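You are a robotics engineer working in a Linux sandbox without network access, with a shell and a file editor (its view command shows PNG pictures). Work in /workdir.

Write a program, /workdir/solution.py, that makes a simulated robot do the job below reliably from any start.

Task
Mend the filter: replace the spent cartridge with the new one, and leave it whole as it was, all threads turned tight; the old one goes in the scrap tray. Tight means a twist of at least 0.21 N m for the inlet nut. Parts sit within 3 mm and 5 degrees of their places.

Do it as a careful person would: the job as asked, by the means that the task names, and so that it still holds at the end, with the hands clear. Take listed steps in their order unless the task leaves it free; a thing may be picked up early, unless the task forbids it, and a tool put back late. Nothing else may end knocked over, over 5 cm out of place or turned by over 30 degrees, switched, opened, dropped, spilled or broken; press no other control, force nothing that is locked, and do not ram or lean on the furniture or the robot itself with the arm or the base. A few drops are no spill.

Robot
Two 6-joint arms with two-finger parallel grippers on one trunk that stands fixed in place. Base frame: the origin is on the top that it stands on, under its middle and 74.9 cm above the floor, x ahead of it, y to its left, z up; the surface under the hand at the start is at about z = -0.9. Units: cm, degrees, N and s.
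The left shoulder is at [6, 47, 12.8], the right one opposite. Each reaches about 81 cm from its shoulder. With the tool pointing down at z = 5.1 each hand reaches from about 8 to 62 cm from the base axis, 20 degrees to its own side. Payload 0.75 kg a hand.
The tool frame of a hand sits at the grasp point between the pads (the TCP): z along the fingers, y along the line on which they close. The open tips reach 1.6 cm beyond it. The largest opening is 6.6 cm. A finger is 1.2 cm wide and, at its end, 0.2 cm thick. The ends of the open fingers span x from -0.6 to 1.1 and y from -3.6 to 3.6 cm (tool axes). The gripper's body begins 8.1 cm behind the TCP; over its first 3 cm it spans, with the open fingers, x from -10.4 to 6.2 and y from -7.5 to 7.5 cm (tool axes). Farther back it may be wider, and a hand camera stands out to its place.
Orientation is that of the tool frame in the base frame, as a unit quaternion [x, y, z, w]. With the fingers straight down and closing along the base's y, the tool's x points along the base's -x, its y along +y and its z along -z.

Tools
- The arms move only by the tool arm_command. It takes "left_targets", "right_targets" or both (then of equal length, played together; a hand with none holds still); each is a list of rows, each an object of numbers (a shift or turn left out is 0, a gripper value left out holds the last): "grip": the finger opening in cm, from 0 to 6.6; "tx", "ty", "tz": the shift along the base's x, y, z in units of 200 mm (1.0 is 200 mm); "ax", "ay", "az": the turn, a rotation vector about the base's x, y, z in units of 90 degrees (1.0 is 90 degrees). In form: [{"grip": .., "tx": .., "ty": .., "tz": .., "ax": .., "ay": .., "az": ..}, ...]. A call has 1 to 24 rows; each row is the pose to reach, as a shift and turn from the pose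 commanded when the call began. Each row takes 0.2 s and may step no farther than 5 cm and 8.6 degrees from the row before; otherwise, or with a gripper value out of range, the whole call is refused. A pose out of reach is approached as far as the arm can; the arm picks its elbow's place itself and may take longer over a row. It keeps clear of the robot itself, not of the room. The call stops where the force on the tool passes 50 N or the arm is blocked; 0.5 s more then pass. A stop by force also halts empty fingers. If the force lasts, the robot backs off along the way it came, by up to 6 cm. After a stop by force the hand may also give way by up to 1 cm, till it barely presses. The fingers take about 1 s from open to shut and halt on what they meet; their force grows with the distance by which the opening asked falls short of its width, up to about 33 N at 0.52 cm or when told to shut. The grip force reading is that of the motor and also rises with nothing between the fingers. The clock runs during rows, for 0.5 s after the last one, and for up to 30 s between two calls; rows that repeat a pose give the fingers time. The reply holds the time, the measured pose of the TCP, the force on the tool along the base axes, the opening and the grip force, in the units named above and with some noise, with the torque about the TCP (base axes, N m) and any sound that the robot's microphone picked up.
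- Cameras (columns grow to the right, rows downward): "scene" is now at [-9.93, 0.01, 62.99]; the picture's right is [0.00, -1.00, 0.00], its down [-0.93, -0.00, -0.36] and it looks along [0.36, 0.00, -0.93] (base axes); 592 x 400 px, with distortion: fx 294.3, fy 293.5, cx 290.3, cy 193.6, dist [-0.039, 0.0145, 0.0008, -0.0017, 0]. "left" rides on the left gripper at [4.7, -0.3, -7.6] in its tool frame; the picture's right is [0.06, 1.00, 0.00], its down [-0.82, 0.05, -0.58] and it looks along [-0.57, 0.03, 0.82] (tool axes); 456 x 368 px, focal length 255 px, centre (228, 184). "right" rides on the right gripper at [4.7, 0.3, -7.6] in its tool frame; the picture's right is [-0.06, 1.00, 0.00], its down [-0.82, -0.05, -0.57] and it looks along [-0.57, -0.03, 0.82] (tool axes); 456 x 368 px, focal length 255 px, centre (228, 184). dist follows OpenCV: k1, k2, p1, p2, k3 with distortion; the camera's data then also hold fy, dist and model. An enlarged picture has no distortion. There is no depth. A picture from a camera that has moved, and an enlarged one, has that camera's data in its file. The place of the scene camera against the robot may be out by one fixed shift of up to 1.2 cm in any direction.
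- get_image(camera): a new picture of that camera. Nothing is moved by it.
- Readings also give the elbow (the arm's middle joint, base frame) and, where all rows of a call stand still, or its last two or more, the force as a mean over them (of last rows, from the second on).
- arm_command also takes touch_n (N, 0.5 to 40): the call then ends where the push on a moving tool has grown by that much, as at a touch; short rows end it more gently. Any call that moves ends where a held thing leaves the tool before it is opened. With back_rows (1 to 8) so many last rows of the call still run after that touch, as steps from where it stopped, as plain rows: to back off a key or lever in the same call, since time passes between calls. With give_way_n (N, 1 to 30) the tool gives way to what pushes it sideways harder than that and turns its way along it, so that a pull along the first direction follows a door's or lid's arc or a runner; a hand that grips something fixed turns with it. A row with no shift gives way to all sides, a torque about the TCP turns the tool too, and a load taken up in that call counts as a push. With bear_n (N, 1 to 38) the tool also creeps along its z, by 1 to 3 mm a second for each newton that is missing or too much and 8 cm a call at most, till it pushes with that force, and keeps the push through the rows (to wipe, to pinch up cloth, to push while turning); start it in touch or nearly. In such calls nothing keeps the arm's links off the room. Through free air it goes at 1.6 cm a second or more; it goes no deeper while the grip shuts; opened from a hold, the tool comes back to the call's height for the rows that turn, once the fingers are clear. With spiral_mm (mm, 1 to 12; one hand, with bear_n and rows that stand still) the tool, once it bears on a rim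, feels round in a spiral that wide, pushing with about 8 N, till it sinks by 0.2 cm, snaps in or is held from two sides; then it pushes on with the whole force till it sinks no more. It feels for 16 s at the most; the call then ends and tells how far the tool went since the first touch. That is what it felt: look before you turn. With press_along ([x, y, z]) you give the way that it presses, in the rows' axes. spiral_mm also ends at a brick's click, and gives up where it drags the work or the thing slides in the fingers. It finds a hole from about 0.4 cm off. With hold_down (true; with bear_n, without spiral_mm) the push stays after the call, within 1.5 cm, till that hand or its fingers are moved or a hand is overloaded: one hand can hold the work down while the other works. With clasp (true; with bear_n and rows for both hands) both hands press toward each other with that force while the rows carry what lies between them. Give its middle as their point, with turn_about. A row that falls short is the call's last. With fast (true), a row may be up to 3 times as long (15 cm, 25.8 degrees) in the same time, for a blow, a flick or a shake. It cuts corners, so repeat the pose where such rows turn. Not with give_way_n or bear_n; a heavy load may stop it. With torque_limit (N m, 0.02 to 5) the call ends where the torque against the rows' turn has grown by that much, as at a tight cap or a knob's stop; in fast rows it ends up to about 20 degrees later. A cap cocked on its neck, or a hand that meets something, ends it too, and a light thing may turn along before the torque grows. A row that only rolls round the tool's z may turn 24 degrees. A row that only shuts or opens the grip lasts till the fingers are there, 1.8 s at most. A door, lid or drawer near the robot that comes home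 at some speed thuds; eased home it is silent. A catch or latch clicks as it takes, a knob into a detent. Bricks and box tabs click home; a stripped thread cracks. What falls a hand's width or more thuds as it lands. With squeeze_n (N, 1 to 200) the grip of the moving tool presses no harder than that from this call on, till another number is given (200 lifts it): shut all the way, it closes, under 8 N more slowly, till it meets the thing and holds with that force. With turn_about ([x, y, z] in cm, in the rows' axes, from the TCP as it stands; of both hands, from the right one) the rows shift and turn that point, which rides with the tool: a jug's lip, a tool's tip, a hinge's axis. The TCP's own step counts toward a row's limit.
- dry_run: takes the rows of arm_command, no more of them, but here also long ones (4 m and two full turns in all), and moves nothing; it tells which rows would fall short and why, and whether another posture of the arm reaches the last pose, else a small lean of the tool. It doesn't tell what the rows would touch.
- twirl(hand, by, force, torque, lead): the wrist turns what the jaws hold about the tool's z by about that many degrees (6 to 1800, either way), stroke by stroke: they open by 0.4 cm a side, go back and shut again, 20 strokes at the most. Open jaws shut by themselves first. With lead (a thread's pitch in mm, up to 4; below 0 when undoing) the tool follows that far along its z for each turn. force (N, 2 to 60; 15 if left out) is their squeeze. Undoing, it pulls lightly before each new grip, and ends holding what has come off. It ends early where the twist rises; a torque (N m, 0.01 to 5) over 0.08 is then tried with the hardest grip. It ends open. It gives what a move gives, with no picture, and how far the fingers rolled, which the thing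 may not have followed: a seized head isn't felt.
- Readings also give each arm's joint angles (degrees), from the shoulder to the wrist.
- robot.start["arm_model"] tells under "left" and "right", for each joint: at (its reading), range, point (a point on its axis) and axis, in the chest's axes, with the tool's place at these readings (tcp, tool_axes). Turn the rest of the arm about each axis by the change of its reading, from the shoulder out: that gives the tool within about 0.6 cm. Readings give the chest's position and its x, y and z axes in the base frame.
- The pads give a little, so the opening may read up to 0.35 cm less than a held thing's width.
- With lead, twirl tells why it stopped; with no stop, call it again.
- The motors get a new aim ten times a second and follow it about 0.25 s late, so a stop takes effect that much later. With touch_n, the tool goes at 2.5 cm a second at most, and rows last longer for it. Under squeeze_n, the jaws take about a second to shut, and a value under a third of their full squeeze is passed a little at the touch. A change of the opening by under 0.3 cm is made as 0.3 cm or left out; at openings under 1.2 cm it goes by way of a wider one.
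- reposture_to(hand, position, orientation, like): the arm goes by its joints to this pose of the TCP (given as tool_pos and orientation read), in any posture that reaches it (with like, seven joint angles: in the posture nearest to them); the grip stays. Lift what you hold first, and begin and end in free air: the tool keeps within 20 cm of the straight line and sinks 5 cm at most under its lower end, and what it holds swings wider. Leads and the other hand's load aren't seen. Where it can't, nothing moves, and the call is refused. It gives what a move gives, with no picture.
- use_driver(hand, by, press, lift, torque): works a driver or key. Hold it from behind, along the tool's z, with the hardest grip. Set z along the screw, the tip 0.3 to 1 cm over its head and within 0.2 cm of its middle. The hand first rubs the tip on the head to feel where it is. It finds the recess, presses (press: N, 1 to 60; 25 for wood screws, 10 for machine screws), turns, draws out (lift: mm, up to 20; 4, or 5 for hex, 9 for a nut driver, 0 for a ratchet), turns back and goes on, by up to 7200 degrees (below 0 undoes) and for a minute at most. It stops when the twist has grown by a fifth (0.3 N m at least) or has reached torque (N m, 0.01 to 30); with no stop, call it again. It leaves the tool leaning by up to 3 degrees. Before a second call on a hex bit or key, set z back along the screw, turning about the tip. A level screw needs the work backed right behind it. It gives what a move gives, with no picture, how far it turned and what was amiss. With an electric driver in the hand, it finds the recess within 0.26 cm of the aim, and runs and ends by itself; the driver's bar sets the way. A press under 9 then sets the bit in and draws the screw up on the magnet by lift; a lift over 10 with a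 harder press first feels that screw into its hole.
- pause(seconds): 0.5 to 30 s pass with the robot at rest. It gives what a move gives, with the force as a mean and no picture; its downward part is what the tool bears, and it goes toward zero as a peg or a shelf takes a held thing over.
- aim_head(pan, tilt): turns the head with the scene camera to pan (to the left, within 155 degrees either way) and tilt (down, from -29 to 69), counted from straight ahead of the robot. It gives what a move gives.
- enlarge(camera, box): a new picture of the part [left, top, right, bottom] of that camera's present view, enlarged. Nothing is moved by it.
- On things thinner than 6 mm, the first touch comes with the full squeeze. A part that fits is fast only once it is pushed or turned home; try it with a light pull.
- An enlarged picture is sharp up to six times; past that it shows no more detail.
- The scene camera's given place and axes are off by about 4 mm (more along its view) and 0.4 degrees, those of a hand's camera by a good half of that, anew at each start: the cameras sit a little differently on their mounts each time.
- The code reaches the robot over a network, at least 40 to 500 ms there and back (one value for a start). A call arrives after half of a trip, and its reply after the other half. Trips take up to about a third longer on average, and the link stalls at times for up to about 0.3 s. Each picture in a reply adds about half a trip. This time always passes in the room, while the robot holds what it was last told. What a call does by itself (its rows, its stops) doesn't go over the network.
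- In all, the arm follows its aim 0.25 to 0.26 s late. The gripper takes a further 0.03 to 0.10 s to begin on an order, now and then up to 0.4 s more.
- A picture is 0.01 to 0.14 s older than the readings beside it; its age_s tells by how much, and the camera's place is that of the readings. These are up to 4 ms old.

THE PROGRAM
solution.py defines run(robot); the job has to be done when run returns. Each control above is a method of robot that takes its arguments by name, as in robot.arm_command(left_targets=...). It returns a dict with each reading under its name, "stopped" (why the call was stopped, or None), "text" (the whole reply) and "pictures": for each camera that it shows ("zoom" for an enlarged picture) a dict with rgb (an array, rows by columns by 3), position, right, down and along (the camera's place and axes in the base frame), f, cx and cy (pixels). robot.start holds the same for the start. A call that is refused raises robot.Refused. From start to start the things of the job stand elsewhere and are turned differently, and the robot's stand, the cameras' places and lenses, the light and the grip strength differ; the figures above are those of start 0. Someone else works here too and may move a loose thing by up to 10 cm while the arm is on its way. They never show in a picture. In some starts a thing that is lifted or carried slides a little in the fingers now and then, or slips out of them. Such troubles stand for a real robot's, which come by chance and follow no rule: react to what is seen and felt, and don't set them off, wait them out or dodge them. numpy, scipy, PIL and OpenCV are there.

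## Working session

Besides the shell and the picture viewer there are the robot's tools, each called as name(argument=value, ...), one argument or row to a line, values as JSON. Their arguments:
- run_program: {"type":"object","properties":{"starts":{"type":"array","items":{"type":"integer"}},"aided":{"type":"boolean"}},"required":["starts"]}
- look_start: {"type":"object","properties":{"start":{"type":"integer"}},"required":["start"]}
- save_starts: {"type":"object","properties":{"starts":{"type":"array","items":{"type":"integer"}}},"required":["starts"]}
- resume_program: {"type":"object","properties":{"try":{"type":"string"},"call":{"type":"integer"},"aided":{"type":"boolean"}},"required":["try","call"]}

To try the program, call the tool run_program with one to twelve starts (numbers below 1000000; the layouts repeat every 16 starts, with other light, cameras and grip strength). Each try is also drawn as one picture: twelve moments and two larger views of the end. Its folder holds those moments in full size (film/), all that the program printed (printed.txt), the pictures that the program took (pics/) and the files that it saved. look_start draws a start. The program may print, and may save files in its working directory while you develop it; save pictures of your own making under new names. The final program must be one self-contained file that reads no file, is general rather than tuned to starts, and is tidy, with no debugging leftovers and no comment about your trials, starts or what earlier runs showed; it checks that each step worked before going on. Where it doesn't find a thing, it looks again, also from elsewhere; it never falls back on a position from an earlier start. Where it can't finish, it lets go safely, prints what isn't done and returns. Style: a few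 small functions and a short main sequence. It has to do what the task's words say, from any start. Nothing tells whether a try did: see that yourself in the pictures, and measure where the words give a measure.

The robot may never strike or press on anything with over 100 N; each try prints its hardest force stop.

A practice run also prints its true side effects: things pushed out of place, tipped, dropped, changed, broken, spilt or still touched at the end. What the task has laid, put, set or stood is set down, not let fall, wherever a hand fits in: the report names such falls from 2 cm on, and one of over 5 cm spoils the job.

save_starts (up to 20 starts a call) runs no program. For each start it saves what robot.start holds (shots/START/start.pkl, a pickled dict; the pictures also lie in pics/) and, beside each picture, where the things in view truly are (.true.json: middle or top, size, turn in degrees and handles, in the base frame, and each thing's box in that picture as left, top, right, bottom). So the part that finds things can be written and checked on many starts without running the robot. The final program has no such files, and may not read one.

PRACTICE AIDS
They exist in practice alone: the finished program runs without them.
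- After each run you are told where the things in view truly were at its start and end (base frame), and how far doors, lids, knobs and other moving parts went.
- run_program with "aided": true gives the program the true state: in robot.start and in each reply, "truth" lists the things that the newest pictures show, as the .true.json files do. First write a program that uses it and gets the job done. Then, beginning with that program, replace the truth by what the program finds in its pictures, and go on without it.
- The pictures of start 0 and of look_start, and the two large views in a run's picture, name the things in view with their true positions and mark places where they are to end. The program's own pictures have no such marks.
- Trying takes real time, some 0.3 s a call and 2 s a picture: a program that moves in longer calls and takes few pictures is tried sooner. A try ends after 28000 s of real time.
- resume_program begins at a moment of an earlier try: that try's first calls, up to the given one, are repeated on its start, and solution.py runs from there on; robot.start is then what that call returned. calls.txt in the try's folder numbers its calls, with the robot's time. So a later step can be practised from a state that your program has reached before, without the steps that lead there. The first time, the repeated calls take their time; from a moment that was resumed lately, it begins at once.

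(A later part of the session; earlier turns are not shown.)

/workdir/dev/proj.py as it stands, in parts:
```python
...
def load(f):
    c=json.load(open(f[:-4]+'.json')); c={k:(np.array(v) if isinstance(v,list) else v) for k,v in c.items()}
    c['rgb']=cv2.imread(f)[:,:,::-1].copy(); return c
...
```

```bash
cd /workdir/dev; cat g_job.py
```

```text
# ---------------------------------------------------------------- the job

SPIGOT = [(0.99, -0.075), (0.913, 0), (0.67, 0), (0.595, -0.075)]
DISC = [(2.1, -0.05), (1.85, 0), (0.87, 0), (0.6, 0)]
DOME = [(0.62, 0), (2.5, -0.53), (2.53, -8.9)]
ROD = 13.9       # height of the filter's rod over the table
SEEN = 0.45      # the least score of a part's circles in a picture that shows it
TIGHT = 0.45     # N m of twist for the nut, as read with the wrist's friction
SPREAD = np.array([1.0, 0.4, 0.4, 2.5, 2.5, 2.5, 0.2, 0.2, 0.2, 0.2, 0.2, 0.2])   # of an arm's errors
ASIDE, TRAY, FILTER = "set aside", "put in the scrap tray", "fitted to the filter"


class Job:
    def __init__(self, robot):
        self.robot, self.random = robot, np.random.default_rng(0)
        self.arms = [Arm(robot, "left"), Arm(robot, "right")]
        self.nut = Part("inlet nut", SPIGOT, 1.5, 2.42, 15.35, 0.25, colour=yellowness)
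        self.housing = Part("housing", DOME, 2.53, 8.9, 12.85, 1.7)
        self.pile = Part("pile of rings", DISC + [(2.1, -3.9)], 2.1, 3.9, 12.2, 1.8)
        self.spent = Part("spent cartridge", DISC + [(2.1, -3.55)], 2.1, 3.55, 8.3, 0.9, (0, 12, 24, 36))
        self.new = Part("new cartridge", DISC + [(2.1, -3.55)], 2.1, 3.55, 8.3, 0.9, (0, 12, 24, 36), blueness)
        self.room = Room([self.nut, self.housing, self.pile, self.spent, self.new])
        self.shift = np.zeros(3)      # of the scene camera from its given place
        self.worker = None            # the arm that works on the filter

    # ---- finding things

    def scene(self, pan=0):
        """A picture of the scene camera, with the hands out of its way."""
        self.clear_away()
        self.robot.aim_head(pan=pan, tilt=69)
        return Picture(self.robot.get_image(camera="scene")["pictures"]["scene"], shift=self.shift)

    def sightings(self, near):
        """Pictures from more and more places: from the head first, then from the hands over this place."""
        for pan in (0, 60, -60):
            yield self.scene(pan)
        for arm in sorted(self.arms, key=lambda arm: not arm.calibrated) if self.worker else []:
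            self.clear_away()
            for pose in self.views(arm, np.r_[near[:2], self.room.table + 13], 4):
                self.go(arm, pose)
                yield Picture(self.robot.get_image(camera=arm.name)["pictures"][arm.name], arm)

    def seek(self, name, near, find):
        """Looks from one place after another till a picture shows the thing."""
        if not any(find(picture) for picture in self.sightings(near)):
            raise Trouble(f"the {name} is nowhere to be seen")

    def spot(self, picture, part, height):
        """The part's top as this picture's camera sees it: where it was, near there, or where its colour is."""
        room, guesses = self.room, []
        if part.top is not None:
            guesses += [(part.top, 1.2), (np.r_[part.top[:2], height], 11)]
        if part.colour:
            pixels = peaks(cv2.GaussianBlur(part.colour(picture.rgb), (0, 0), 4), 3)
            guesses += [(guess, 2.5) for guess in picture.points(pixels, height)] if len(pixels) else []
        others = [other.top for other in room.parts if other is not part and other.top is not None]
        others += [] if room.rod is None else [np.r_[room.rod[:2], room.table + 5]]
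        for guess, reach in guesses:
            zoom = picture.enlarge(self.robot, guess[None], reach + 3.5)
            alike = [top for top in others if not (room.on_rod(top) and room.on_rod(guess))]
            top, _, quality = fit_rims(zoom, part.rims, guess, reach, 0.045 * norm(guess - zoom.place), ignore=alike)
            note("spot", part.name, reach, top, top - guess, quality)
            if quality > SEEN:
                return top
        return None

    def locate(self, picture, part):
        """Updates the part's place if the picture shows it elsewhere; tells whether it shows it at all."""
        height = self.room.table + part.height
        top = self.spot(picture, part, height)
        if top is not None and (part.top is None or norm(picture.level(top, part.top[2]) - part.top) > 0.9):
            part.top = picture.level(top, height)
            note("LOCATED", part.name, part.top)
        return top is not None

    def locate_tray(self, picture):
        tray = find_tray(picture, self.room.table)
        self.room.tray = tray or self.room.tray
        return tray is not None

    def survey(self):
        """Finds the tray and the loose parts anew."""
        scene = self.scene()
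        self.locate_tray(scene)
        for part in self.room.parts:
            if not self.room.on_rod(part.top) and all(arm.load is not part for arm in self.arms):
                self.locate(scene, part)

    def chart(self, nut_top, scale):
        """Sets out the room from the place and the size of the nut on the whole filter."""
        room, scene = self.room, self.scene()
        for part in room.parts:
            part.resize(scale)
        room.table = nut_top[2] - self.nut.level
        room.rod = np.r_[nut_top[:2], room.table + ROD * scale]
        for part in room.parts:
            part.seat = np.r_[nut_top[:2], room.table + part.level]
            part.top = None if part is self.new else part.seat
        room.leaflet, room.bare = find_leaflet(scene, room.table), bare_table(scene, room.table)
        self.locate_tray(scene)
        note("chart", scale, self.shift, room.table, room.tray and room.tray[0])

    def locate_filter(self, scene):
        """Finds the filter by its nut, and calibrates the nearer arm and the scene camera on it."""
        nut, height = self.nut, self.room.table + self.nut.level
        seen = self.spot(scene, nut, height)
        if seen is None:
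            return False
        self.chart(scene.level(seen, height), nut.scale)
        arm = min(self.arms, key=lambda arm: norm(arm.shoulder - seen))
        try:
            scale = self.calibrate(arm, nut, 0.8)
        except Missed:
            return False
        self.worker, self.shift = arm, nut.top - scene.place - (seen - scene.place) * scale / nut.scale
        self.chart(nut.top, scale)
        return True

    def views(self, arm, point, count):
        """Free poses, as unlike as can be and the farthest first, from which the hand camera sees the point."""
        views = self.random.uniform([-3, -1.5, 4, -100, -18, -16], [0, 1.5, 11, 100, 36, 16], (1500, 6))
        poses = np.column_stack([np.tile(point, (len(views), 1)), views[:, 3:]])
        poses[:, :3] -= (arm.axes_at(poses) @ views[:, :3, None])[..., 0]
        gap = self.room.clearance(arm, poses)
        free = gap > np.clip(np.sort(gap)[-100], 1, 3)
        note("views", free.sum(), np.sort(gap)[-100])
        if free.sum() < count:
            return []
        marks, poses = views[free] * [3, 3, 4, 0.3, 1, 1], poses[free]
        chosen = [np.argmin(norm(marks - [0, 0, 44, 0, 0, 0]))]
        while len(chosen) < count:
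            chosen.append(norm(marks[:, None] - marks[chosen]).min(1).argmax())
        return poses[chosen[:1] + sorted(chosen[1:], key=lambda index: -marks[index, 2])]

    def calibrate(self, arm, part, doubt):
        """Finds the arm's errors and the part's place from many views of its top; gives the part's scale."""
        guess, values, pictures, seen = part.top, np.r_[arm.errors, part.top, part.scale], [], []

        def measure(picture, reach):
            top, _, quality = fit_rims(picture, part.model[0] * values[15], values[12:15], reach, reach)
            note("view", top - values[12:15], quality)
            return (top - picture.place) @ picture.axes / values[15], quality

        def misses(values):
            for picture in pictures:
                picture.calibrate(values[:12])
            thought = np.array([(values[12:15] - picture.place) @ picture.axes for picture in pictures])
            scales = norm(thought) / norm(np.array(seen))
            grown = (guess[2] - self.room.table) * (values[15] / part.scale - 1) * UP
            return np.r_[(thought / scales[:, None] - seen).ravel() / 0.015, (scales / values[15] - 1) / 0.005,
                         values[:12] / SPREAD, (values[12:15] - guess - grown) / doubt, (values[15] - part.scale) / 0.04]

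        for number, pose in enumerate(self.views(arm, guess, 12)):
            if number > 2 * len(pictures) + 1:
                break
            self.go(arm, pose)
            reach = 3.2 if len(pictures) < 4 else 1.5
            picture = arm.snap(part.ends(values[12:15]), part.rims[:, 0].max() + reach)
            sight, quality = measure(picture, reach)
            if quality > SEEN:
                pictures.append(picture)
                seen.append(sight)
                values = least_squares(misses, values, loss="soft_l1", f_scale=3).x
                arm.adopt(values[:12])
        if len(pictures) >= 8:
            seen[:] = [measure(picture, 0.4)[0] for picture in pictures]
            values = least_squares(misses, values, loss="cauchy", f_scale=3).x
            note("calibrate", arm.name, values, "\n   ", norm(misses(values)[:3 * len(seen)].reshape(-1, 3)))
            if np.sort(norm(misses(values)[:3 * len(seen)].reshape(-1, 3)))[7] < 4:
                arm.adopt(values[:12])
                part.top, arm.calibrated = values[12:15], True
                return values[15]
        arm.adopt(np.zeros(12))
        raise Missed(f"the views of the {part.name} do not agree")

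    def look(self, arm, part, reach=1.2, depth=0.8):
        """Finds the part's top with the hand camera."""
        picture = arm.snap(part.ends(part.top), part.rims[:, 0].max() + reach + 0.3)
        top, _, quality = fit_rims(picture, part.rims, part.top, reach, depth)
        note("look", part.name, top, top - part.top, quality)
        if quality < SEEN:
            raise Missed(f"the {part.name} is not where it was")
        part.top = top

    def look_in_hand(self, arm):
        """Finds how the held part sits in the fingers; tells how far it has slid out since the last look."""
        part, (place, R) = arm.load, arm.frame()
        top, axis = arm.held_top(), R @ arm.held[1]
        picture = arm.snap(part.ends(top, axis), part.rims[:, 0].max() + 1.2)
        fits = [fit_rims(picture, part.rims, top - slide * axis, reach, 1.5 * reach, tilt, axis)
                for slide, reach, tilt in ((0, 0.4, 6), (1.2, 1.2, 12))]
        now, axis_now, quality = max(fits, key=lambda fit: fit[2])
        note("in hand", part.name, (now - top) @ R, np.degrees((axis_now - axis) @ R), quality, rim_scores(picture, edge_field(picture), part.rims[-1:], now[None], axis_now[None], 72), arm.width)
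        if quality < SEEN:
            return np.inf
        arm.held = (now - place) @ R, axis_now @ R
        return (top - now) @ axis

    # ---- taking and putting

    def go(self, arm, pose):
        arm.move(*self.room.route(arm, pose), step=2 if arm.load else 3)

    def clear_away(self, but=None):
        for arm in self.arms:
            if arm is not but and norm(arm.pose[:3] - arm.home[:3]) > 5:
                self.go(arm, arm.home)

    def draw_up(self, arm, height):
        """Raises the open fingers over this height, and over the rod where they are at it."""
        over_rod = norm(arm.pose[:2] - self.room.rod[:2]) < 4
        height = max(height + 2.5, self.room.rod[2] + 1 if over_rod else 0) + TIP
        arm.move(arm.pose + max(height - arm.pose[2], 0) * RISE, step=1.5)
        arm.grip(OPEN)

    def sweep(self, arm, pose, skip):
        """The widest range of rolls that is free at this pose."""
        rolls = np.arange(-150, 151, 10.0)
        poses = np.tile(pose, (len(rolls), 1))
        poses[:, 3] = rolls
        gap = self.room.clearance(arm, poses, skip, 5)
        labels, _ = ndimage.label(gap >= min(2, np.sort(gap)[-10]))
        free = rolls[labels == 1 + np.bincount(labels)[1:].argmax()]
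        note("sweep", free[0], free[-1], gap.min())
        return free[0], free[-1]

    def close_on(self, arm, part):
        place, R = arm.frame()
        arm.grip(0)
        note("grasp", part.name, arm.where() - arm.pose, arm.width, 2 * part.radius)
        if abs(arm.width + 0.15 - 2 * part.radius) > 0.5:
            raise Missed(f"the fingers did not close on the {part.name}")
        arm.held = (part.top - place) @ R, UP @ R

    def take(self, arm, part, pose):
        """Comes down on the part, takes it and lifts it free."""
        room = self.room
        self.clear_away(but=arm)
        if not arm.calibrated:
            self.calibrate(arm, part, 0.4)
        on_rod = room.on_rod(part.top)
        above = max(part.depth + 2.5, room.rod[2] - pose[2] + 1 if on_rod else 0) + TIP
        screwed = part is self.nut and on_rod
        if screwed:
            pose[3], end = self.sweep(arm, pose, room.around(part.top))
        self.go(arm, pose + above * RISE)
        self.look(arm, part)
        pose = np.r_[part.top - part.depth * UP, pose[3:]]
        arm.move(pose + (above - 1) * RISE, pose, step=1.5)
        arm.settle(0.06 if screwed else 0.15)
        self.close_on(arm, part)
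        if screwed:
            self.unscrew(arm, pose[3], end)
        self.lift(arm, part)

    def lift(self, arm, part):
        """Lifts the part a little and then free; puts it back if it has slid in the fingers."""
        pose, origin = arm.pose, part.top
        arm.load, part.top = part, None
        arm.move(pose + 3 * RISE, step=0.6)
        if self.look_in_hand(arm) < 0.35:
            return arm.move(pose + self.room.rise(part, origin) * RISE, step=1)
        arm.move(pose + 2.6 * RISE, free=False)
        arm.lower(pose[2])
        arm.grip(2 * part.radius + 1.4)
        arm.load, part.top = None, origin
        if part is self.pile and not self.room.on_rod(origin):
            self.square_up(arm, part, pose)
        raise Missed(f"the {part.name} slid in the fingers")

    def square_up(self, arm, part, pose):
        """Squeezes a pile from all sides, so that its rings line up."""
        for roll in np.clip(pose[3] + np.array([0, 80, 0, -60]), *self.sweep(arm, pose, [part])):
            arm.move(np.r_[pose[:3], roll, pose[4:]])
            arm.grip(0)
            arm.grip(2 * part.radius + 1.4)

    def release(self, arm, part):
        part.top, arm.load = arm.held_top(), None
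        arm.grip(2 * part.radius + 1.4)
        self.draw_up(arm, part.top[2])
        self.look(arm, part)

    def set_down(self, arm, put):
        """Stands the held part on the table or in the tray."""
        part = arm.load
        top = put[:3] + part.depth * UP
        self.go(arm, arm.pose_for(top + 5 * UP, put[3]))
        unsure = self.look_in_hand(arm) == np.inf
        pose = arm.pose_for(top, put[3])
        arm.move(pose + (4.2 if unsure or self.room.in_tray(top) else 1) * RISE, step=1.5)
        if not arm.lower(pose[2] - 2) or arm.height() > pose[2] + (3 if unsure else 1.5):
            raise Missed(f"the {part.name} did not come to stand where it should")
        note("down", part.name, arm.where() - pose)
        self.release(arm, part)

    def thread(self, arm, roll, deep):
        """Lowers the held part over the rod till its top rests this deep, feeling round where it catches."""
        part, rod = arm.load, self.room.rod
        back = (arm.shoulder - rod) * [1, 1, 0]
        self.go(arm, arm.pose_for(rod + 4 * back / norm(back) + (part.height + 2.5) * UP, roll))
        if self.look_in_hand(arm) == np.inf:
            raise Missed(f"the {part.name} does not sit right in the fingers")
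        meets = self.pile.top[2] if part is self.housing else rod[2]
        pose = arm.pose_for(np.r_[rod[:2], meets + part.height + 0.6], roll)
        arm.move(arm.pose_for(rod + (part.height + 2) * UP, roll), pose, step=1)
        arm.settle()
        tries = 0
        while tries < 14 and arm.lower(arm.pose_for(part.seat, roll)[2] - 1):
            note("thread", part.name, arm.where() - pose, arm.held_top()[2] - deep)
            if arm.held_top()[2] < deep:
                return
            if arm.height() < pose[2] - 1.1:
                pose, tries = np.r_[pose[:2], arm.height() + 0.6, pose[3:]], 0
            tries += 1
            arm.move(arm.pose + 0.5 * RISE, free=False)
            beside = pose + np.r_[turn(137 * tries * UP) @ [0.09 * tries ** 0.5, 0, 0], 0, 0, 0]
            arm.move(beside + 0.2 * RISE, beside - 0.1 * RISE, free=False)
        raise Missed(f"the {part.name} does not go down to its place")

    def fit(self, arm, roll):
        """Puts the held part in its place in the filter."""
        part, room = arm.load, self.room
        if part is self.nut:
            end, roll = self.sweep(arm, arm.pose_for(part.seat, 0), room.around(part.seat))
            self.thread(arm, roll, room.rod[2] + part.height - 0.15)
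            self.screw(arm, roll, end)
        else:
            self.thread(arm, roll, part.seat[2] + 0.45)
        self.release(arm, part)
        note("seated", part.name, part.top - part.seat)
        if part.top[2] > part.seat[2] + 0.3:
            raise Missed(f"the {part.name} stands too high in the filter")

    # ---- the nut

    def regrip(self, arm, roll):
        """Lets go of the nut, rolls back and takes it anew at the height where it now is."""
        nut = self.nut
        nut.top, arm.load = arm.held_top(), None
        arm.ease()
        arm.grip(2 * nut.radius + 1.4)
        arm.roll(roll, 22)
        self.look(arm, nut, 0.5, 0.6)
        arm.move(np.r_[self.room.rod[:2], nut.top[2] - nut.depth, roll, 0, 0])
        arm.settle()
        self.close_on(arm, nut)

    def unscrew(self, arm, start, end):
        """Undoes the nut stroke by stroke, till it follows a light pull."""
        for _ in range(int(4000 / (end - start))):
            arm.roll(end)
            if arm.pull():
                return
            self.regrip(arm, start)
        raise Missed("the nut does not come off")

    def screw(self, arm, start, end):
        """Turns the nut down stroke by stroke, and then tight in small steps."""
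        if norm(arm.pose[4:]) > 1.5 or norm(arm.held[0][:2]) > 0.15:
            self.regrip(arm, start)
        for _ in range(int(4500 / (start - end))):
            arm.move(arm.pose - 0.25 * RISE, free=False)
            free = True
            while free and arm.pose[3] > end:
                free = arm.roll(max(end, arm.pose[3] - 115), 5, torque_limit=0.22) and arm.twist < 0.25
                note("wind", arm.pose[3], arm.push, arm.twist)
            self.regrip(arm, start)
            twists = []
            while not free and len(twists) < 16 and max(twists, default=0) < TIGHT:
                arm.roll(arm.pose[3] - 2.5)
                twists.append(arm.twist)
            if twists and twists[-1] > 0.75 * TIGHT:
                note("tight", np.array(twists))
                return
        raise Missed("the nut does not get tight")

    # ---- planning

    def plan(self, part, goal):
        """The arm and its poses to take and to put the part, and whether that is the goal or a stop on the way."""
        room, options = self.room, []
        arms = self.arms if len(part.tilts) > 1 else [self.worker]
        spots, crowding = room.spots(part)
        stops = {arm: room.holds(arm, part, spots, 30) for arm in arms}
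        ends, onward = {}, np.maximum(norm(spots - self.worker.shoulder) - norm(room.rod - self.worker.shoulder), 0) / 4
        if goal != ASIDE:
            top = part.seat if goal == FILTER else room.tray[0] + part.height * UP
            ends = {arm: room.holds(arm, part, [top]) for arm in (arms if goal == TRAY else [self.worker])}
            onward = 5 + np.min([(stops[arm][1] + cost).min(0) for arm, (_, cost) in ends.items()], 0)
        for arm in arms:
            picks, first = room.holds(arm, part, [part.top])
            choices = [(stops[arm][0], stops[arm][1] + crowding + onward, goal == ASIDE)]
            for puts, cost, final in choices + ([(*ends[arm], True)] if arm in ends else []):
                tilt, index = np.unravel_index((first + cost).argmin(), cost.shape)
                options.append(((first + cost).min(), arm, picks[tilt, 0], puts[tilt, index], final))
        best = min(options, key=lambda option: option[0])
        note("plan", part.name, np.array([option[0] for option in options]), best[1].name, *best[2:])
        if best[0] == np.inf:
            raise Trouble(f"no hand can get at the {part.name}")
        return best[1:]

    def back_off(self):
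        """Raises the hands from where a step went amiss, and takes note of a part that has left the fingers."""
        for arm in self.arms:
            part = arm.load
            if part and arm.width < 2 * part.radius - 1:
                top = arm.held_top()
                arm.load, part.top = None, part.seat if self.room.on_rod(top) else np.r_[top[:2], self.room.table + part.height]
            if arm.load:
                arm.move(arm.pose + max(self.room.rise(part, arm.held_top()), 0) * RISE, step=1)
            elif norm(arm.pose[:3] - arm.home[:3]) > 5:
                arm.grip(OPEN)
                self.draw_up(arm, min(arm.pose[2] + 2, self.nut.seat[2] + 1))

    def empty_hands(self):
        for arm in self.arms:
            if arm.load:
                spots, crowding = self.room.spots(arm.load)
                puts, cost = self.room.holds(arm, arm.load, spots, 30)
                tilt = np.abs(np.array(arm.load.tilts) - arm.pose_for(spots[0], 0)[4]).argmin()
                self.set_down(arm, puts[tilt, (cost[tilt] + crowding).argmin()])

    def bring(self, part, goal):
        """Carries the part to its goal, and begins anew where that goes amiss."""
        miss = None
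        for _ in range(7):
            try:
                if miss:
                    self.back_off()
                self.survey()
                self.empty_hands()
                if miss or part.top is None:
                    self.seek(part.name, self.room.rod if part.top is None else part.top, lambda picture: self.locate(picture, part))
                if goal == TRAY and self.room.tray is None:
                    self.seek("scrap tray", -self.room.rod, self.locate_tray)
                if goal == TRAY and self.room.in_tray(part.top) or goal == ASIDE and not self.room.on_rod(part.top):
                    return
                miss = None
                arm, pick, put, final = self.plan(part, goal)
                self.take(arm, part, pick)
                if final and goal == FILTER:
                    return self.fit(arm, put[3])
                self.set_down(arm, put)
                if final:
                    return
            except Missed as error:
                miss = error
                note("MISSED", miss)
        raise Trouble(miss or f"the {part.name} is out of reach")


def run(robot):
    job = Job(robot)
    steps = [(job.nut, ASIDE), (job.housing, ASIDE), (job.pile, ASIDE), (job.spent, TRAY), (job.new, FILTER),
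             (job.pile, FILTER), (job.housing, FILTER), (job.nut, FILTER), (job.spent, TRAY)]
    for arm in job.arms:
        arm.start_out()
    job.seek("filter", None, job.locate_filter)
    for part, goal in steps:
        job.bring(part, goal)
    print("done")
```

```bash
cd /workdir; cat dev/nq.sh dev/nv.sh dev/build.sh; ls runs | tail; sh dev/nq.sh 027_start34 | head -60
```

```text
# notes without the step lists
grep -v -e ' low ' -e ' route ' -e ' wind ' /workdir/runs/$1/notes.txt | cut -c1-${2:-170} | sed 's/  */ /g; s/\[ /[/g; s/ \]/]/g'
# compact view of a run's notes
cut -c1-${2:-190} /workdir/runs/$1/notes.txt | sed 's/  */ /g; s/\[ /[/g; s/ \]/]/g' | awk '/ low /{printf "%s/%s ",$3+0,$4+0; p=1; next} / wind /{printf "w%s/%s/%s ",$3+0,$4+0,$5+0; p=1; next}{if(p)print ""; p=0; print}'
cd /workdir/dev && cat a_base.py b_arm.py c_pic.py d_rim.py e_scene.py f_room.py g_job.py devlog.py "$@" > ../solution.py && python3 -m py_compile ../solution.py && rm -rf ../__pycache__
025_start32
025_start33
025_start34
025_start35
025_start36
025_start37
026_start0
027_start32
027_start34
027_start36
[8] spot inlet nut 2.50 [11.89 10.93 15.78] [1.15 0.85 0.47] 1.15
[10] chart 1.03 [0. 0. 0.] -0.50 [8.75 -23.24 -0.1]
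[10] views 1366 8.35
[12] view [1.32 -0.33 1.] 1.17
[14] view [-0.83 0.39 -1.57] 1.01
[17] view [0.25 -0.09 -0.12] 1.30
[20] view [0.11 0.04 0.07] 1.12
[22] view [0.05 0.08 0.08] 1.19
[24] view [0.16 0.01 -0.03] 1.23
[26] view [0.09 0.01 -0.06] 1.19
[28] view [0.02 -0.03 -0.01] 1.13
[31] view [0.03 0.03 -0.02] 1.21
[34] view [-0.01 0.03 0.] 0.87
[37] view [0.04 -0.02 -0.07] 1.14
[39] view [0.01 0.01 -0.03] 1.13
[39] view [0.02 -0.01 -0.01] 1.24
[39] view [-0.04 -0.07 -0.03] 1.38
[39] view [-0.04 0.01 0.01] 1.31
[39] view [-0.02 -0.02 0.01] 1.12
[39] view [-0.03 0. -0.02] 1.20
[39] view [-0.02 -0.01 0.05] 1.24
[39] view [0.04 -0.01 -0.02] 1.21
[39] view [0.01 -0.01 -0.01] 1.13
[39] view [-0.02 0.02 -0.02] 1.21
[39] view [-0.04 0.02 0.02] 0.88
[39] view [-0. -0.01 -0.03] 1.14
[39] view [0. 0.01 -0.02] 1.13
[39] calibrate left [-0.25 -0.11 0.05 4.13 -0.83 -0.81 0.29 -0.02 0.51 0.1 0.1 0.05 12.02 9.81 15.26 1.05] 
 [1.19 1.03 1.6 1.55 1.68 0.82 2.02 0.84 0.98 0.65 0.6 0.94]
[42] chart 1.05 [-0.39 -1.38 0.61] -0.93 [8.7 -25.03 -0.53]
[45] spot new cartridge 2.50 [8.86 -7.91 2.48] [0.44 -0.4 -0.33] 1.33
[45] LOCATED new cartridge [8.76 -7.88 2.81]
[45] plan inlet nut [1.62] left [12.02 9.81 15.01 0. 0. 0.] [-2. 18. 1.37 0. 0. 0.] True
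[45] sweep -150.00 150.00 6.16
[48] look inlet nut [11.99 9.82 15.22] [-0.02 0.01 -0.04] 1.10
[51] grasp inlet nut [0.01 0.05 -0.12 -0.01 0.28 0.13] 2.97 3.16
[58] look inlet nut [12.01 9.81 15.4] [0.06 -0.02 0.21] 1.04
[60] grasp inlet nut [0.04 0.01 -0.13 -0.2 0.33 0.47] 2.94 3.16
[68] look inlet nut [12.03 9.84 15.51] [-0.03 0.07 -0.04] 1.06
[72] grasp inlet nut [0.02 -0. -0.1 -0.06 -0.13 0.06] 2.94 3.16
[79] look inlet nut [12. 9.83 15.63] [-0.01 0.05 0.1] 1.05
[81] grasp inlet nut [-0.01 0. -0.13 0.06 0.19 0.42] 2.94 3.16
[89] look inlet nut [12.03 9.81 15.8] [-0.03 0.01 0.06] 1.02
[94] grasp inlet nut [0.01 -0. -0.15 0.07 0.13 0.31] 2.94 3.16
[101] look inlet nut [12.01 9.8 15.89] [0.04 -0.02 0.07] 1.05
[105] grasp inlet nut [0.03 -0. -0.08 -0.02 -0.07 0.16] 2.94 3.16
[112] look inlet nut [12.02 9.8 16.03] [0.06 -0.03 0.09] 1.06
[115] grasp inlet nut [0.06 -0.03 -0.15 -0.02 0.08 0.2] 2.94 3.16
[122] look inlet nut [12.03 9.8 16.14] [0.07 -0.04 0.14] 1.06
[124] grasp inlet nut [0.03 -0.01 -0.03 -0.05 -0.12 0.05] 2.94 3.16
[131] in hand inlet nut [0.01 0.03 0.02] [-0.54 0.84 0.01] 1.14 [1.07] 2.94
[135] in hand inlet nut [-0.04 -0.01 -0.01] [-0.08 -0.48 -0.] 1.20 [1.15] 2.94
[140] down inlet nut [0.03 -0.04 0.22 0.21 0.05 0.19]
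[144] look inlet nut [-2. 17.87 1.78] [-0.04 -0.09 -0.06] 1.24
[148] spot inlet nut 1.20 [-2.24 17.68 1.76] [-0.23 -0.19 -0.03] 1.12
[149] spot new cartridge 1.20 [8.88 -7.93 2.44] [0.12 -0.05 -0.38] 1.41
[149] plan housing [1.67] left [12.02 9.81 10.92 0. 0. 0.] [8. 26. 6.76 0. 0. 0.] True
[151] look housing [12.07 9.8 12.7] [0.05 -0.01 0.08] 0.97
[153] grasp housing [0.01 -0.03 -0.1 0. -0.06 -0.03] 5.28 5.34
[155] in hand housing [0.12 -0.02 -0.14] [-0.34 -0.29 0.] 1.47 [1.79] 5.28
```

```bash
cd /workdir; sh dev/nv.sh 027_start34 | awk '/^\[49[0-9]\]/{p=1} p' | head -60; echo; for r in 027_start32 027_start36; do echo == $r; sh dev/nq.sh $r | grep -e MISSED -e LOCATED -e thread -e tight -e seated -e STOPPED -e SOUND; done
```

```text
[490] thread housing [0.03 0.01 -9.21 0.1 0.09 0.57] -0.28
[494] look housing [12.05 9.74 12.54] [-0.02 -0.08 -0.26] 0.90
[494] seated housing [0.03 -0.07 -0.08]
[494] route [3.5 11.01 5.61] [-5.89 -6.05 -1.55] 2.74 0.66 2.74
[498] spot inlet nut 1.20 [-2.25 17.64 1.89] [-0.25 -0.23 0.11] 1.12
[499] spot spent cartridge 1.20 [8.26 -25.28 2.57] [-0.45 -0.39 -0.88] 1.22
[499] plan inlet nut [6.62 0.] left [-2. 17.87 1.53 0. 0. 0.] [12.02 9.81 15.01 0. 0. 0.] True
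[499] route [-2.37 -1.4 -0.57] [11.4 7.24 12.74] 2.95 2.13 2.82
[501] look inlet nut [-1.97 17.88 1.79] [0.03 0.01 0.] 1.19
[503] grasp inlet nut [0.01 0.16 -0.16 -0. -0.29 -0.02] 2.94 3.16
[505] in hand inlet nut [0.02 -0.03 -0.12] [-1.23 0.19 0.01] 1.18 [1.13] 2.94
[506] sweep -150.00 150.00 6.40
[506] route [1.82 -0.71 1.57] [-2.4 0.83 -0.73] 3.15 2.07 2.91
[509] in hand inlet nut [-0.09 -0.05 0.25] [-2.76 -0.8 0.12] 1.06 [1.29] 2.94
3.9/-0.01 4.8/-0.07 16.8/0.23 
[516] thread inlet nut [0.02 -0.01 -0.67 -0.21 0.17 0.] 0.08
7.2/-0.21 
[520] thread inlet nut [-0.01 0.02 -0.61 -0.15 0.21 0.15] 0.14
4.6/0.02 12.3/0.18 
[525] thread inlet nut [-0.06 -0.18 -0.52 -0.06 -0.05 0.12] 0.23
11.1/-0.12 
[529] thread inlet nut [0.04 0.03 -0.53 0.13 0.1 -0.31] 0.22
15.7/0.09 
[533] thread inlet nut [0.03 -0.01 -0.31 -0.26 0.3 0.21] 0.44
12.6/0.17 
[537] thread inlet nut [0.32 -0.16 -0.23 -0.26 -0.17 0.08] 0.52
11.8/0.19 17.8/0.49 
[542] thread inlet nut [0.05 0.14 -0.21 0.03 -0.33 0.35] 0.54
10.4/0.25 
[546] thread inlet nut [-0.1 -0.2 -0.16 -0.13 -0.14 0.05] 0.58
14.6/0.28 
[550] thread inlet nut [0.37 -0.02 -0.13 -0.18 -0.45 0.31] 0.61
14.8/0.33 
[554] thread inlet nut [0.07 0.13 -0.07 -0.35 -0.08 0.37] 0.68
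13.3/0.4 
[558] thread inlet nut [0.21 -0.28 0.01 -0.08 -0.22 0.16] 0.76
12.8/0.54 
[562] thread inlet nut [0.05 0.14 0.14 0.08 -0.95 0.23] 0.89
19.7/0.63 
[566] thread inlet nut [-0.03 -0.07 0.23 -0.19 -0.31 0.48] 0.98
20.9/0.72 22.7/1.01 
[571] thread inlet nut [0.34 -0.01 0.32 0.06 -0.29 0.26] 1.07
[573] MISSED the inlet nut does not go down to its place
[576] route [5. 10.77 3.58] [-1.15 -1.92 -0.15] 3.23 2.27 3.08
[581] spot spent cartridge 1.20 [8.27 -25.29 2.54] [-0.45 -0.4 -0.91] 1.23
[584] spot inlet nut 1.20 [12.05 9.83 16.09] [0.03 0.02 0.83] 1.28
[584] plan inlet nut [6.62 0.] left [12.02 9.81 15.01 0. 0. 0.] [12.02 9.81 15.01 0. 0. 0.] True
[584] sweep -150.00 150.00 6.16
[584] route [-7.18 -7.83 -2.11] [2.49 7.24 3.01] 2.95 0.07 2.93
[587] look inlet nut [11.96 9.85 16.01] [-0.05 0.04 0.75] 0.96
[589] grasp inlet nut [0.03 0.04 -0.03 -0.19 -0.03 -0.] 2.94 3.16
[590] STOPPED stopped in row 9 (left hand): the held thing left the tool; the commanded pose is now the measured one
-5.2/0.48 -6.1/0.63 -5.7/1.04 -5.9/1.29 
[596] in hand inlet nut [1.1 -0.32 1.08] [-5.21 14.1 2.05] 0.21 [0.37] 0.00
4.5/0.34 4.8/0.48 5.4/0.51 4.3/0.54 4.3/0.5 4.6/0.46 4.4/0.54 4.4/0.52 4.8/0.54 
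[607] MISSED the inlet nut slid in the fingers
[610] route [4.31 12.16 6.29] [-5.47 -5.99 -0.95] 2.91 0.29 2.91
[614] spot spent cartridge 1.20 [8.27 -25.29 2.54] [-0.44 -0.4 -0.91] 1.22
[617] spot inlet nut 1.20 [12.06 9.83 16.05] [0.1 -0.01 0.05] 1.28
[617] plan inlet nut [6.62 0.] left [11.96 9.85 15.76 0. 0. 0.] [12.02 9.81 15.01 0. 0. 0.] True

== 027_start32
[44] LOCATED new cartridge [9.11 -3.21 2.64]
[238] MISSED the spent cartridge slid in the fingers
[353] thread new cartridge [-0.05 -0.09 -9.77 0.09 0.44 0.04] -0.42
[357] seated new cartridge [-0. -0.05 -0.06]
[400] thread pile of rings [0.02 -0.08 -6.15 0.78 0.13 -0.04] -0.36
[404] seated pile of rings [0.05 -0.03 -0.03]
[438] thread housing [0.11 -0.01 -4.39 -0.27 0.26 -0.12] 4.03
[459] thread housing [0.01 0.02 -5.03 0.08 0.16 0.02] -0.41
[463] seated housing [0.05 -0.04 -0.01]
[489] thread inlet nut [-0.02 0.03 -0.88 0.33 -0.26 0.18] -0.13
[575] STOPPED stopped in row 22 (left hand): the torque grew by the amount asked; the commanded pose is now the measured one
[587] tight [0.58]
[591] seated inlet nut [0.02 0.01 -0.16]
== 027_start36
[44] LOCATED new cartridge [8.51 -9.49 3.48]
[316] thread new cartridge [-0.04 0.01 -10.26 -0.2 0.07 -0.06] -0.46
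[320] seated new cartridge [-0.03 0.05 -0.14]
[363] thread pile of rings [0.04 0. -6.53 -0.54 0.19 -0.02] -0.47
[367] seated pile of rings [0.03 0.02 -0.16]
[418] thread housing [-0.08 -0.05 -7.86 -0.16 0.01 0.07] 0.83
[428] thread housing [-0.08 0. -1.86 -0.13 -0.08 0.16] -0.43
[432] seated housing [-0.02 -0.05 -0.15]
[454] thread inlet nut [0.07 0.07 -0.69 -0.14 0.07 -0.] 0.06
[459] thread inlet nut [0.08 0.08 -0.66 0.16 0.32 0.03] 0.09
[464] thread inlet nut [-0.03 -0.1 -0.7 0.36 0.29 -0.13] 0.05
[469] thread inlet nut [0.23 0.13 -0.74 0.03 0.26 0.13] 0.01
[474] thread inlet nut [0.09 0.12 -0.53 -0.01 0.44 0.26] 0.22
[479] thread inlet nut [0.19 -0.12 -0.52 0.3 0.09 0.16] 0.23
[484] thread inlet nut [0.08 0.1 -0.57 0.26 0.19 0.22] 0.18
[489] thread inlet nut [0.02 -0.22 -0.61 -0. 0.16 0.06] 0.14
[494] thread inlet nut [0.41 0.14 -0.79 0.07 0.48 0.01] -0.04
[543] STOPPED stopped in row 16 (left hand): the torque grew by the amount asked; the commanded pose is now the measured one
[554] tight [0.39 0.51]
[558] seated inlet nut [-0. -0.03 -0.2]
```

```bash
cd /workdir; cat > dev/calls.py <<'E'
import pickle,sys,numpy as np
np.set_printoptions(precision=2,suppress=True,linewidth=200)
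s,log=pickle.load(open(f'/workdir/runs/{sys.argv[1]}/log.pkl','rb'))
a,b=int(sys.argv[2]),int(sys.argv[3]); h=sys.argv[4] if len(sys.argv)>4 else 'left'
want=sys.argv[5] if len(sys.argv)>5 else 'nut'
for i in range(a,min(b+1,len(log)+1)):
    n,kw,r=log[i-1]
    t=[(x['name'],x.get('middle',x.get('top')),x.get('turn')) for x in r.get('truth',[]) if want in x['name']]
    rows=kw.get(h+'_targets')
    d=''
    if rows: d=f"{len(rows)} "+(' '.join(f"{k}={v*(20 if k[0]=='t' else 90 if k[0]=='a' else 1):.2f}" for k,v in rows[-1].items() if k in('tz','az','grip')))
    print(i,n[:7],d,np.array(r.get(h+'_tool_pos',[])),np.array(r.get(h+'_force',[])),r.get(h+'_torque',[0,0,0])[2],r.get(h+'_grip_width'),t if n!='arm_command' else '',(r.get('stopped') or '')[:60])
E
python3 dev/calls.py 027_start34 509 600
```

```text
509 enlarge  [] [] 0 None [('inlet nut', None, None)] 
510 arm_com 9 tz=-2.06 az=-0.35 [13.2   9.97 16.68] [ 0.4 -1.   2.4] 0.05 2.94  
511 arm_com 5 tz=0.03 az=-0.10 [13.19  9.99 16.66] [0.7 0.8 1.1] -0.02 2.94  
512 arm_com 5 tz=0.04 az=-0.11 [13.13 10.06 16.77] [ 1.  -2.2  3.4] -0.03 2.94  
513 arm_com 3 tz=-0.33 az=0.02 [13.13 10.07 16.42] [ 0.7 -0.8  3.9] 0.02 2.94  
514 arm_com 3 tz=-0.30 az=-0.04 [13.15 10.02 16.06] [ 0.7 -4.   4.8] -0.01 2.94  
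515 arm_com 3 tz=-0.30 az=-0.04 [13.15 10.02 16.06] [ 0.3 -4.8 16.8] 0.0 2.94  
516 arm_com 1 tz=0.23 az=0.03 [13.15 10.02 16.06] [ 0.2 -2.  13. ] -0.04 2.94  
517 arm_com 3 tz=1.72 az=0.06 [13.12  9.96 16.36] [ 0.   2.7 -6.1] -0.07 2.94  
518 arm_com 4 tz=-0.57 az=-0.12 [13.11 10.07 16.24] [ 1.2 -3.9 -0.6] -0.05 2.94  
519 arm_com 3 tz=-0.74 az=-0.02 [13.11 10.06 16.12] [ 0.9 -6.6  7.2] -0.02 2.94  
520 arm_com 1 tz=-0.21 az=-0.03 [13.11 10.05 16.12] [ 1.  -7.  12.1] 0.06 2.94  
521 arm_com 3 tz=1.71 az=0.06 [13.08 10.   16.49] [ 1.5 -3.  -2.8] 0.04 2.94  
522 arm_com 4 tz=-1.34 az=0.12 [13.08  9.86 16.57] [-1.  -2.3  3.8] 0.04 2.94  
523 arm_com 3 tz=-0.30 az=-0.02 [13.07  9.87 16.34] [-0.5 -1.7  4.6] 0.07 2.94  
524 arm_com 3 tz=-0.30 az=-0.02 [13.07  9.85 16.2 ] [ 0.2 -3.6 12.3] 0.05 2.94  
525 arm_com 1 tz=0.18 az=0.02 [13.07  9.85 16.2 ] [-0.5 -2.4 10. ] 0.02 2.94  
526 arm_com 3 tz=1.70 az=0.06 [13.09  9.89 16.61] [-1.2  3.9 -5.8] 0.01 2.97  
527 arm_com 4 tz=-0.70 az=0.36 [13.16 10.06 16.2 ] [  0.  -11.9   3.3] 0.02 2.94  
528 arm_com 3 tz=-0.74 az=-0.02 [13.17 10.07 16.2 ] [-1.4 -7.  11.1] -0.01 2.94  
529 arm_com 1 tz=-0.12 az=-0.02 [13.17 10.07 16.19] [-0.3 -6.4 10.2] 0.06 2.94  
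530 arm_com 3 tz=1.71 az=0.06 [13.31 10.14 16.44] [-1.2  0.9 -5.3] 0.02 2.94  
531 arm_com 4 tz=-1.43 az=-0.78 [12.97 10.02 16.43] [ 0.5 -0.1  2.9] -0.01 2.94  
532 arm_com 3 tz=-0.30 az=-0.02 [13.17 10.02 16.42] [ 1.1 -5.3 15.7] 0.02 2.94  
533 arm_com 1 tz=0.09 az=0.01 [13.16 10.02 16.42] [ 0.8 -3.9 12.6] 0.01 2.94  
534 arm_com 3 tz=1.68 az=0.06 [13.05  9.98 16.71] [ 0.4  4.3 -7.1] -0.01 2.94  
535 arm_com 4 tz=-1.47 az=0.73 [13.42  9.91 16.61] [-0.8 -2.9  2.9] 0.05 2.94  
536 arm_com 3 tz=-0.30 az=-0.02 [13.45  9.89 16.5 ] [ 0.3 -5.6 12.6] 0.02 2.94  
537 arm_com 1 tz=0.17 az=0.02 [13.45  9.88 16.5 ] [ 0.3 -5.3  9.5] 0.0 2.94  
538 arm_com 3 tz=1.66 az=0.06 [13.45  9.94 16.87] [ 0.2  3.2 -5.8] -0.04 2.94  
539 arm_com 4 tz=-0.96 az=-0.58 [13.15 10.17 16.55] [ 2.5 -9.8  6.8] 0.09 2.94  
540 arm_com 3 tz=-0.74 az=-0.02 [13.17 10.19 16.52] [ 1.8 -6.4 11.8] -0.03 2.94  
541 arm_com 3 tz=-0.43 az=-0.04 [13.17 10.18 16.52] [ 0.8 -6.7 17.8] 0.01 2.94  
542 arm_com 1 tz=0.49 az=0.07 [13.17 10.17 16.52] [ 1.  -0.4  8.4] 0.0 2.94  
543 arm_com 3 tz=1.67 az=0.06 [13.1  10.18 17.02] [-1.7  5.7 -4.8] -0.03 2.94  
544 arm_com 4 tz=-1.56 az=-0.28 [13.03  9.84 16.57] [-0.3  3.   2. ] -0.01 2.94  
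545 arm_com 3 tz=-0.30 az=-0.02 [13.03  9.83 16.57] [-0.5  0.1 10.4] 0.05 2.94  
546 arm_com 1 tz=0.25 az=0.03 [13.03  9.83 16.56] [-0.3 -0.3  7.9] 0.02 2.94  
547 arm_com 3 tz=1.65 az=0.06 [13.03  9.89 17.  ] [-1.1  4.3 -6.4] -0.01 2.94  
548 arm_com 4 tz=-1.02 az=0.85 [13.48 10.09 16.61] [ 0.6 -9.   7.3] 0.01 2.94  
549 arm_com 3 tz=-0.74 az=-0.04 [13.49 10.04 16.61] [-0.2 -7.5 14.6] 0.03 2.94  
550 arm_com 1 tz=0.28 az=0.04 [13.49 10.02 16.59] [ 0.  -2.2  9.5] 0.01 2.94  
551 arm_com 3 tz=1.66 az=0.06 [13.53 10.13 17.03] [-0.8  3.7 -5.7] 0.0 2.94  
552 arm_com 4 tz=-1.21 az=-1.07 [13.2  10.16 16.66] [ 2.3 -4.4  5. ] 0.03 2.94  
553 arm_com 3 tz=-0.74 az=-0.04 [13.2  10.16 16.66] [ 3.  -5.7 14.8] 0.02 2.94  
554 arm_com 1 tz=0.33 az=0.04 [13.2  10.16 16.66] [ 3.6 -0.9  9.8] 0.02 2.94  
555 arm_com 3 tz=1.66 az=0.06 [12.97 10.11 17.05] [ 0.2  2.7 -6.6] -0.07 2.94  
556 arm_com 4 tz=-1.82 az=0.63 [13.32  9.82 16.73] [-0.3  0.4  7.2] 0.03 2.94  
557 arm_com 3 tz=-0.30 az=-0.01 [13.33  9.77 16.73] [-1.1 -3.2 13.3] 0.05 2.94  
558 arm_com 1 tz=0.40 az=0.05 [13.33  9.76 16.74] [-0.2  3.4  6.6] -0.01 2.94  
559 arm_com 3 tz=1.64 az=0.06 [13.39  9.8  17.28] [-0.4  7.1 -6. ] -0.05 2.94  
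560 arm_com 4 tz=-1.17 az=0.06 [13.18 10.17 16.86] [-0.7 -7.4  6.8] 0.0 1.92  
561 arm_com 3 tz=-0.74 az=-0.04 [13.18 10.18 16.86] [-1.8 -2.8 12.8] -0.04 1.89  
562 arm_com 1 tz=0.54 az=0.07 [13.18 10.18 16.86] [-1.6  2.4 -2. ] -0.04 1.89  
563 arm_com 3 tz=1.63 az=0.06 [13.34 10.29 17.26] [-0.7  3.  -5.8] 0.05 1.89  
564 arm_com 4 tz=-2.01 az=-1.07 [13.1   9.96 16.97] [ 1.7 -2.3 13.2] 0.03 1.89  
565 arm_com 3 tz=-0.30 az=-0.04 [13.1   9.96 16.96] [ 1.8 -1.6 19.7] 0.02 1.89  
566 arm_com 1 tz=0.63 az=0.09 [13.1   9.96 16.96] [2.3 5.1 6.8] -0.02 1.89  
567 arm_com 3 tz=1.61 az=0.06 [12.94  9.91 17.57] [-0.4  6.8 -4.5] -0.04 1.89  
568 arm_com 4 tz=-1.94 az=1.07 [13.48  9.77 17.05] [ 0.3 -7.1 17.2] 0.03 1.89  
569 arm_com 3 tz=-0.30 az=-0.04 [13.48  9.78 17.04] [ 0.1 -5.2 20.9] 0.03 1.89  
570 arm_com 3 tz=-0.30 az=-0.04 [13.49  9.77 17.03] [-0.5 -5.8 22.7] 0.02 1.89  
571 arm_com 1 tz=1.01 az=0.14 [13.46 10.03 17.05] [-1.1  6.7  3.6] -0.02 1.89  
572 arm_com 3 tz=1.60 az=0.06 [13.6   9.95 17.71] [-0.8  5.  -3.3] 0.0 1.89  
573 arm_com 4 tz=-1.44 az=-1.03 [13.12 10.26 17.01] [ 1.7 -8.2 11.6] 0.03 1.89  
574 arm_com 1 grip=6.60 [13.04 10.34 16.85] [ 0.7 -0.2 -0.1] -0.05 6.6  
575 arm_com 5 tz=4.71 az=0.29 [13.03 10.32 20.23] [-0.4  1.1 -5.7] 0.01 6.6  
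576 arm_com 1 grip=6.60 [13.03 10.32 20.23] [ 1.1  1.  -5.1] -0.03 6.6  
577 arm_com 24 tz=8.54 az=-48.64 [22.87 33.33 29.57] [ 0.1 -0.2 -7. ] -0.01 6.6  
578 arm_com 16 tz=3.13 az=-31.21 [27.17 43.22 33.23] [-5.1 -0.2 -9.1] -0.04 6.6  
579 aim_hea  [27.18 43.23 33.23] [-5.9  1.  -7.6] 0.02 6.6 [('inlet nut', None, None)] 
580 get_ima  [] [] 0 None [('inlet nut', None, None)] 
581 enlarge  [] [] 0 None [('inlet nut', None, None)] 
582 aim_hea  [27.18 43.23 33.23] [-5.5  1.6 -7.7] 0.02 6.6 [('inlet nut', None, None)] 
583 get_ima  [] [] 0 None [('inlet nut', None, None)] 
584 enlarge  [] [] 0 None [('inlet nut', None, None)] 
585 arm_com 24 tz=-7.69 az=-150.91 [17.57 24.05 25.52] [-2.3  6.7 -4.4] 0.02 6.6  
586 arm_com 16 tz=-6.00 az=-68.13 [13.24 10.44 19.39] [-1.2  8.8 -3.5] -0.01 6.6  
587 enlarge  [] [] 0 None [('inlet nut', None, None)] 
588 arm_com 6 tz=-4.09 az=-0.60 [13.1  10.26 15.83] [ 1.1 -1.8  4.3] 0.03 6.6  
589 arm_com 1 grip=0.00 [13.18 10.32 15.73] [0.6 0.3 1.7] -0.04 2.94  
590 arm_com 21 tz=0.00 az=-59.85 [15.01 11.52 15.88] [ 0.3 -0.5  0.7] 0.01 0.0  stopped in row 9 (left hand): the held thing left the tool; 
591 arm_com 3 tz=1.10 az=-0.03 [14.82 11.33 16.36] [-0.3  4.6 -5.2] -0.1 0.0  
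592 arm_com 3 tz=0.53 az=0.01 [14.76 11.29 16.51] [ 0.2  1.1 -6.1] -0.02 0.0  
593 arm_com 3 tz=0.46 az=0.01 [14.74 11.34 16.91] [-0.4  0.3 -5.7] -0.02 0.0  
594 arm_com 3 tz=0.20 az=0.01 [14.74 11.35 17.16] [ 0.9  0.8 -5.9] -0.03 0.0  
595 arm_com 8 tz=3.00 az=0.40 [14.76 11.3  20.16] [ 0.3 -0.8 -4.8] -0.02 0.0  
596 enlarge  [] [] 0 None [('inlet nut', None, None)] 
597 arm_com 3 tz=-1.38 az=0.29 [14.77 11.37 19.54] [ 1.  -8.4  4.1] 0.03 0.0  
598 arm_com 3 tz=-0.56 az=-0.02 [14.83 11.43 19.31] [-0.4 -5.6  4.5] 0.01 0.0  
599 arm_com 3 tz=-0.58 az=-0.02 [14.84 11.42 19.15] [ 0.9 -3.2  4.8] 0.01 0.0  
600 arm_com 3 tz=-0.40 az=-0.02 [14.85 11.45 18.89] [-0.3 -1.5  5.4] 0.01 0.0  
```

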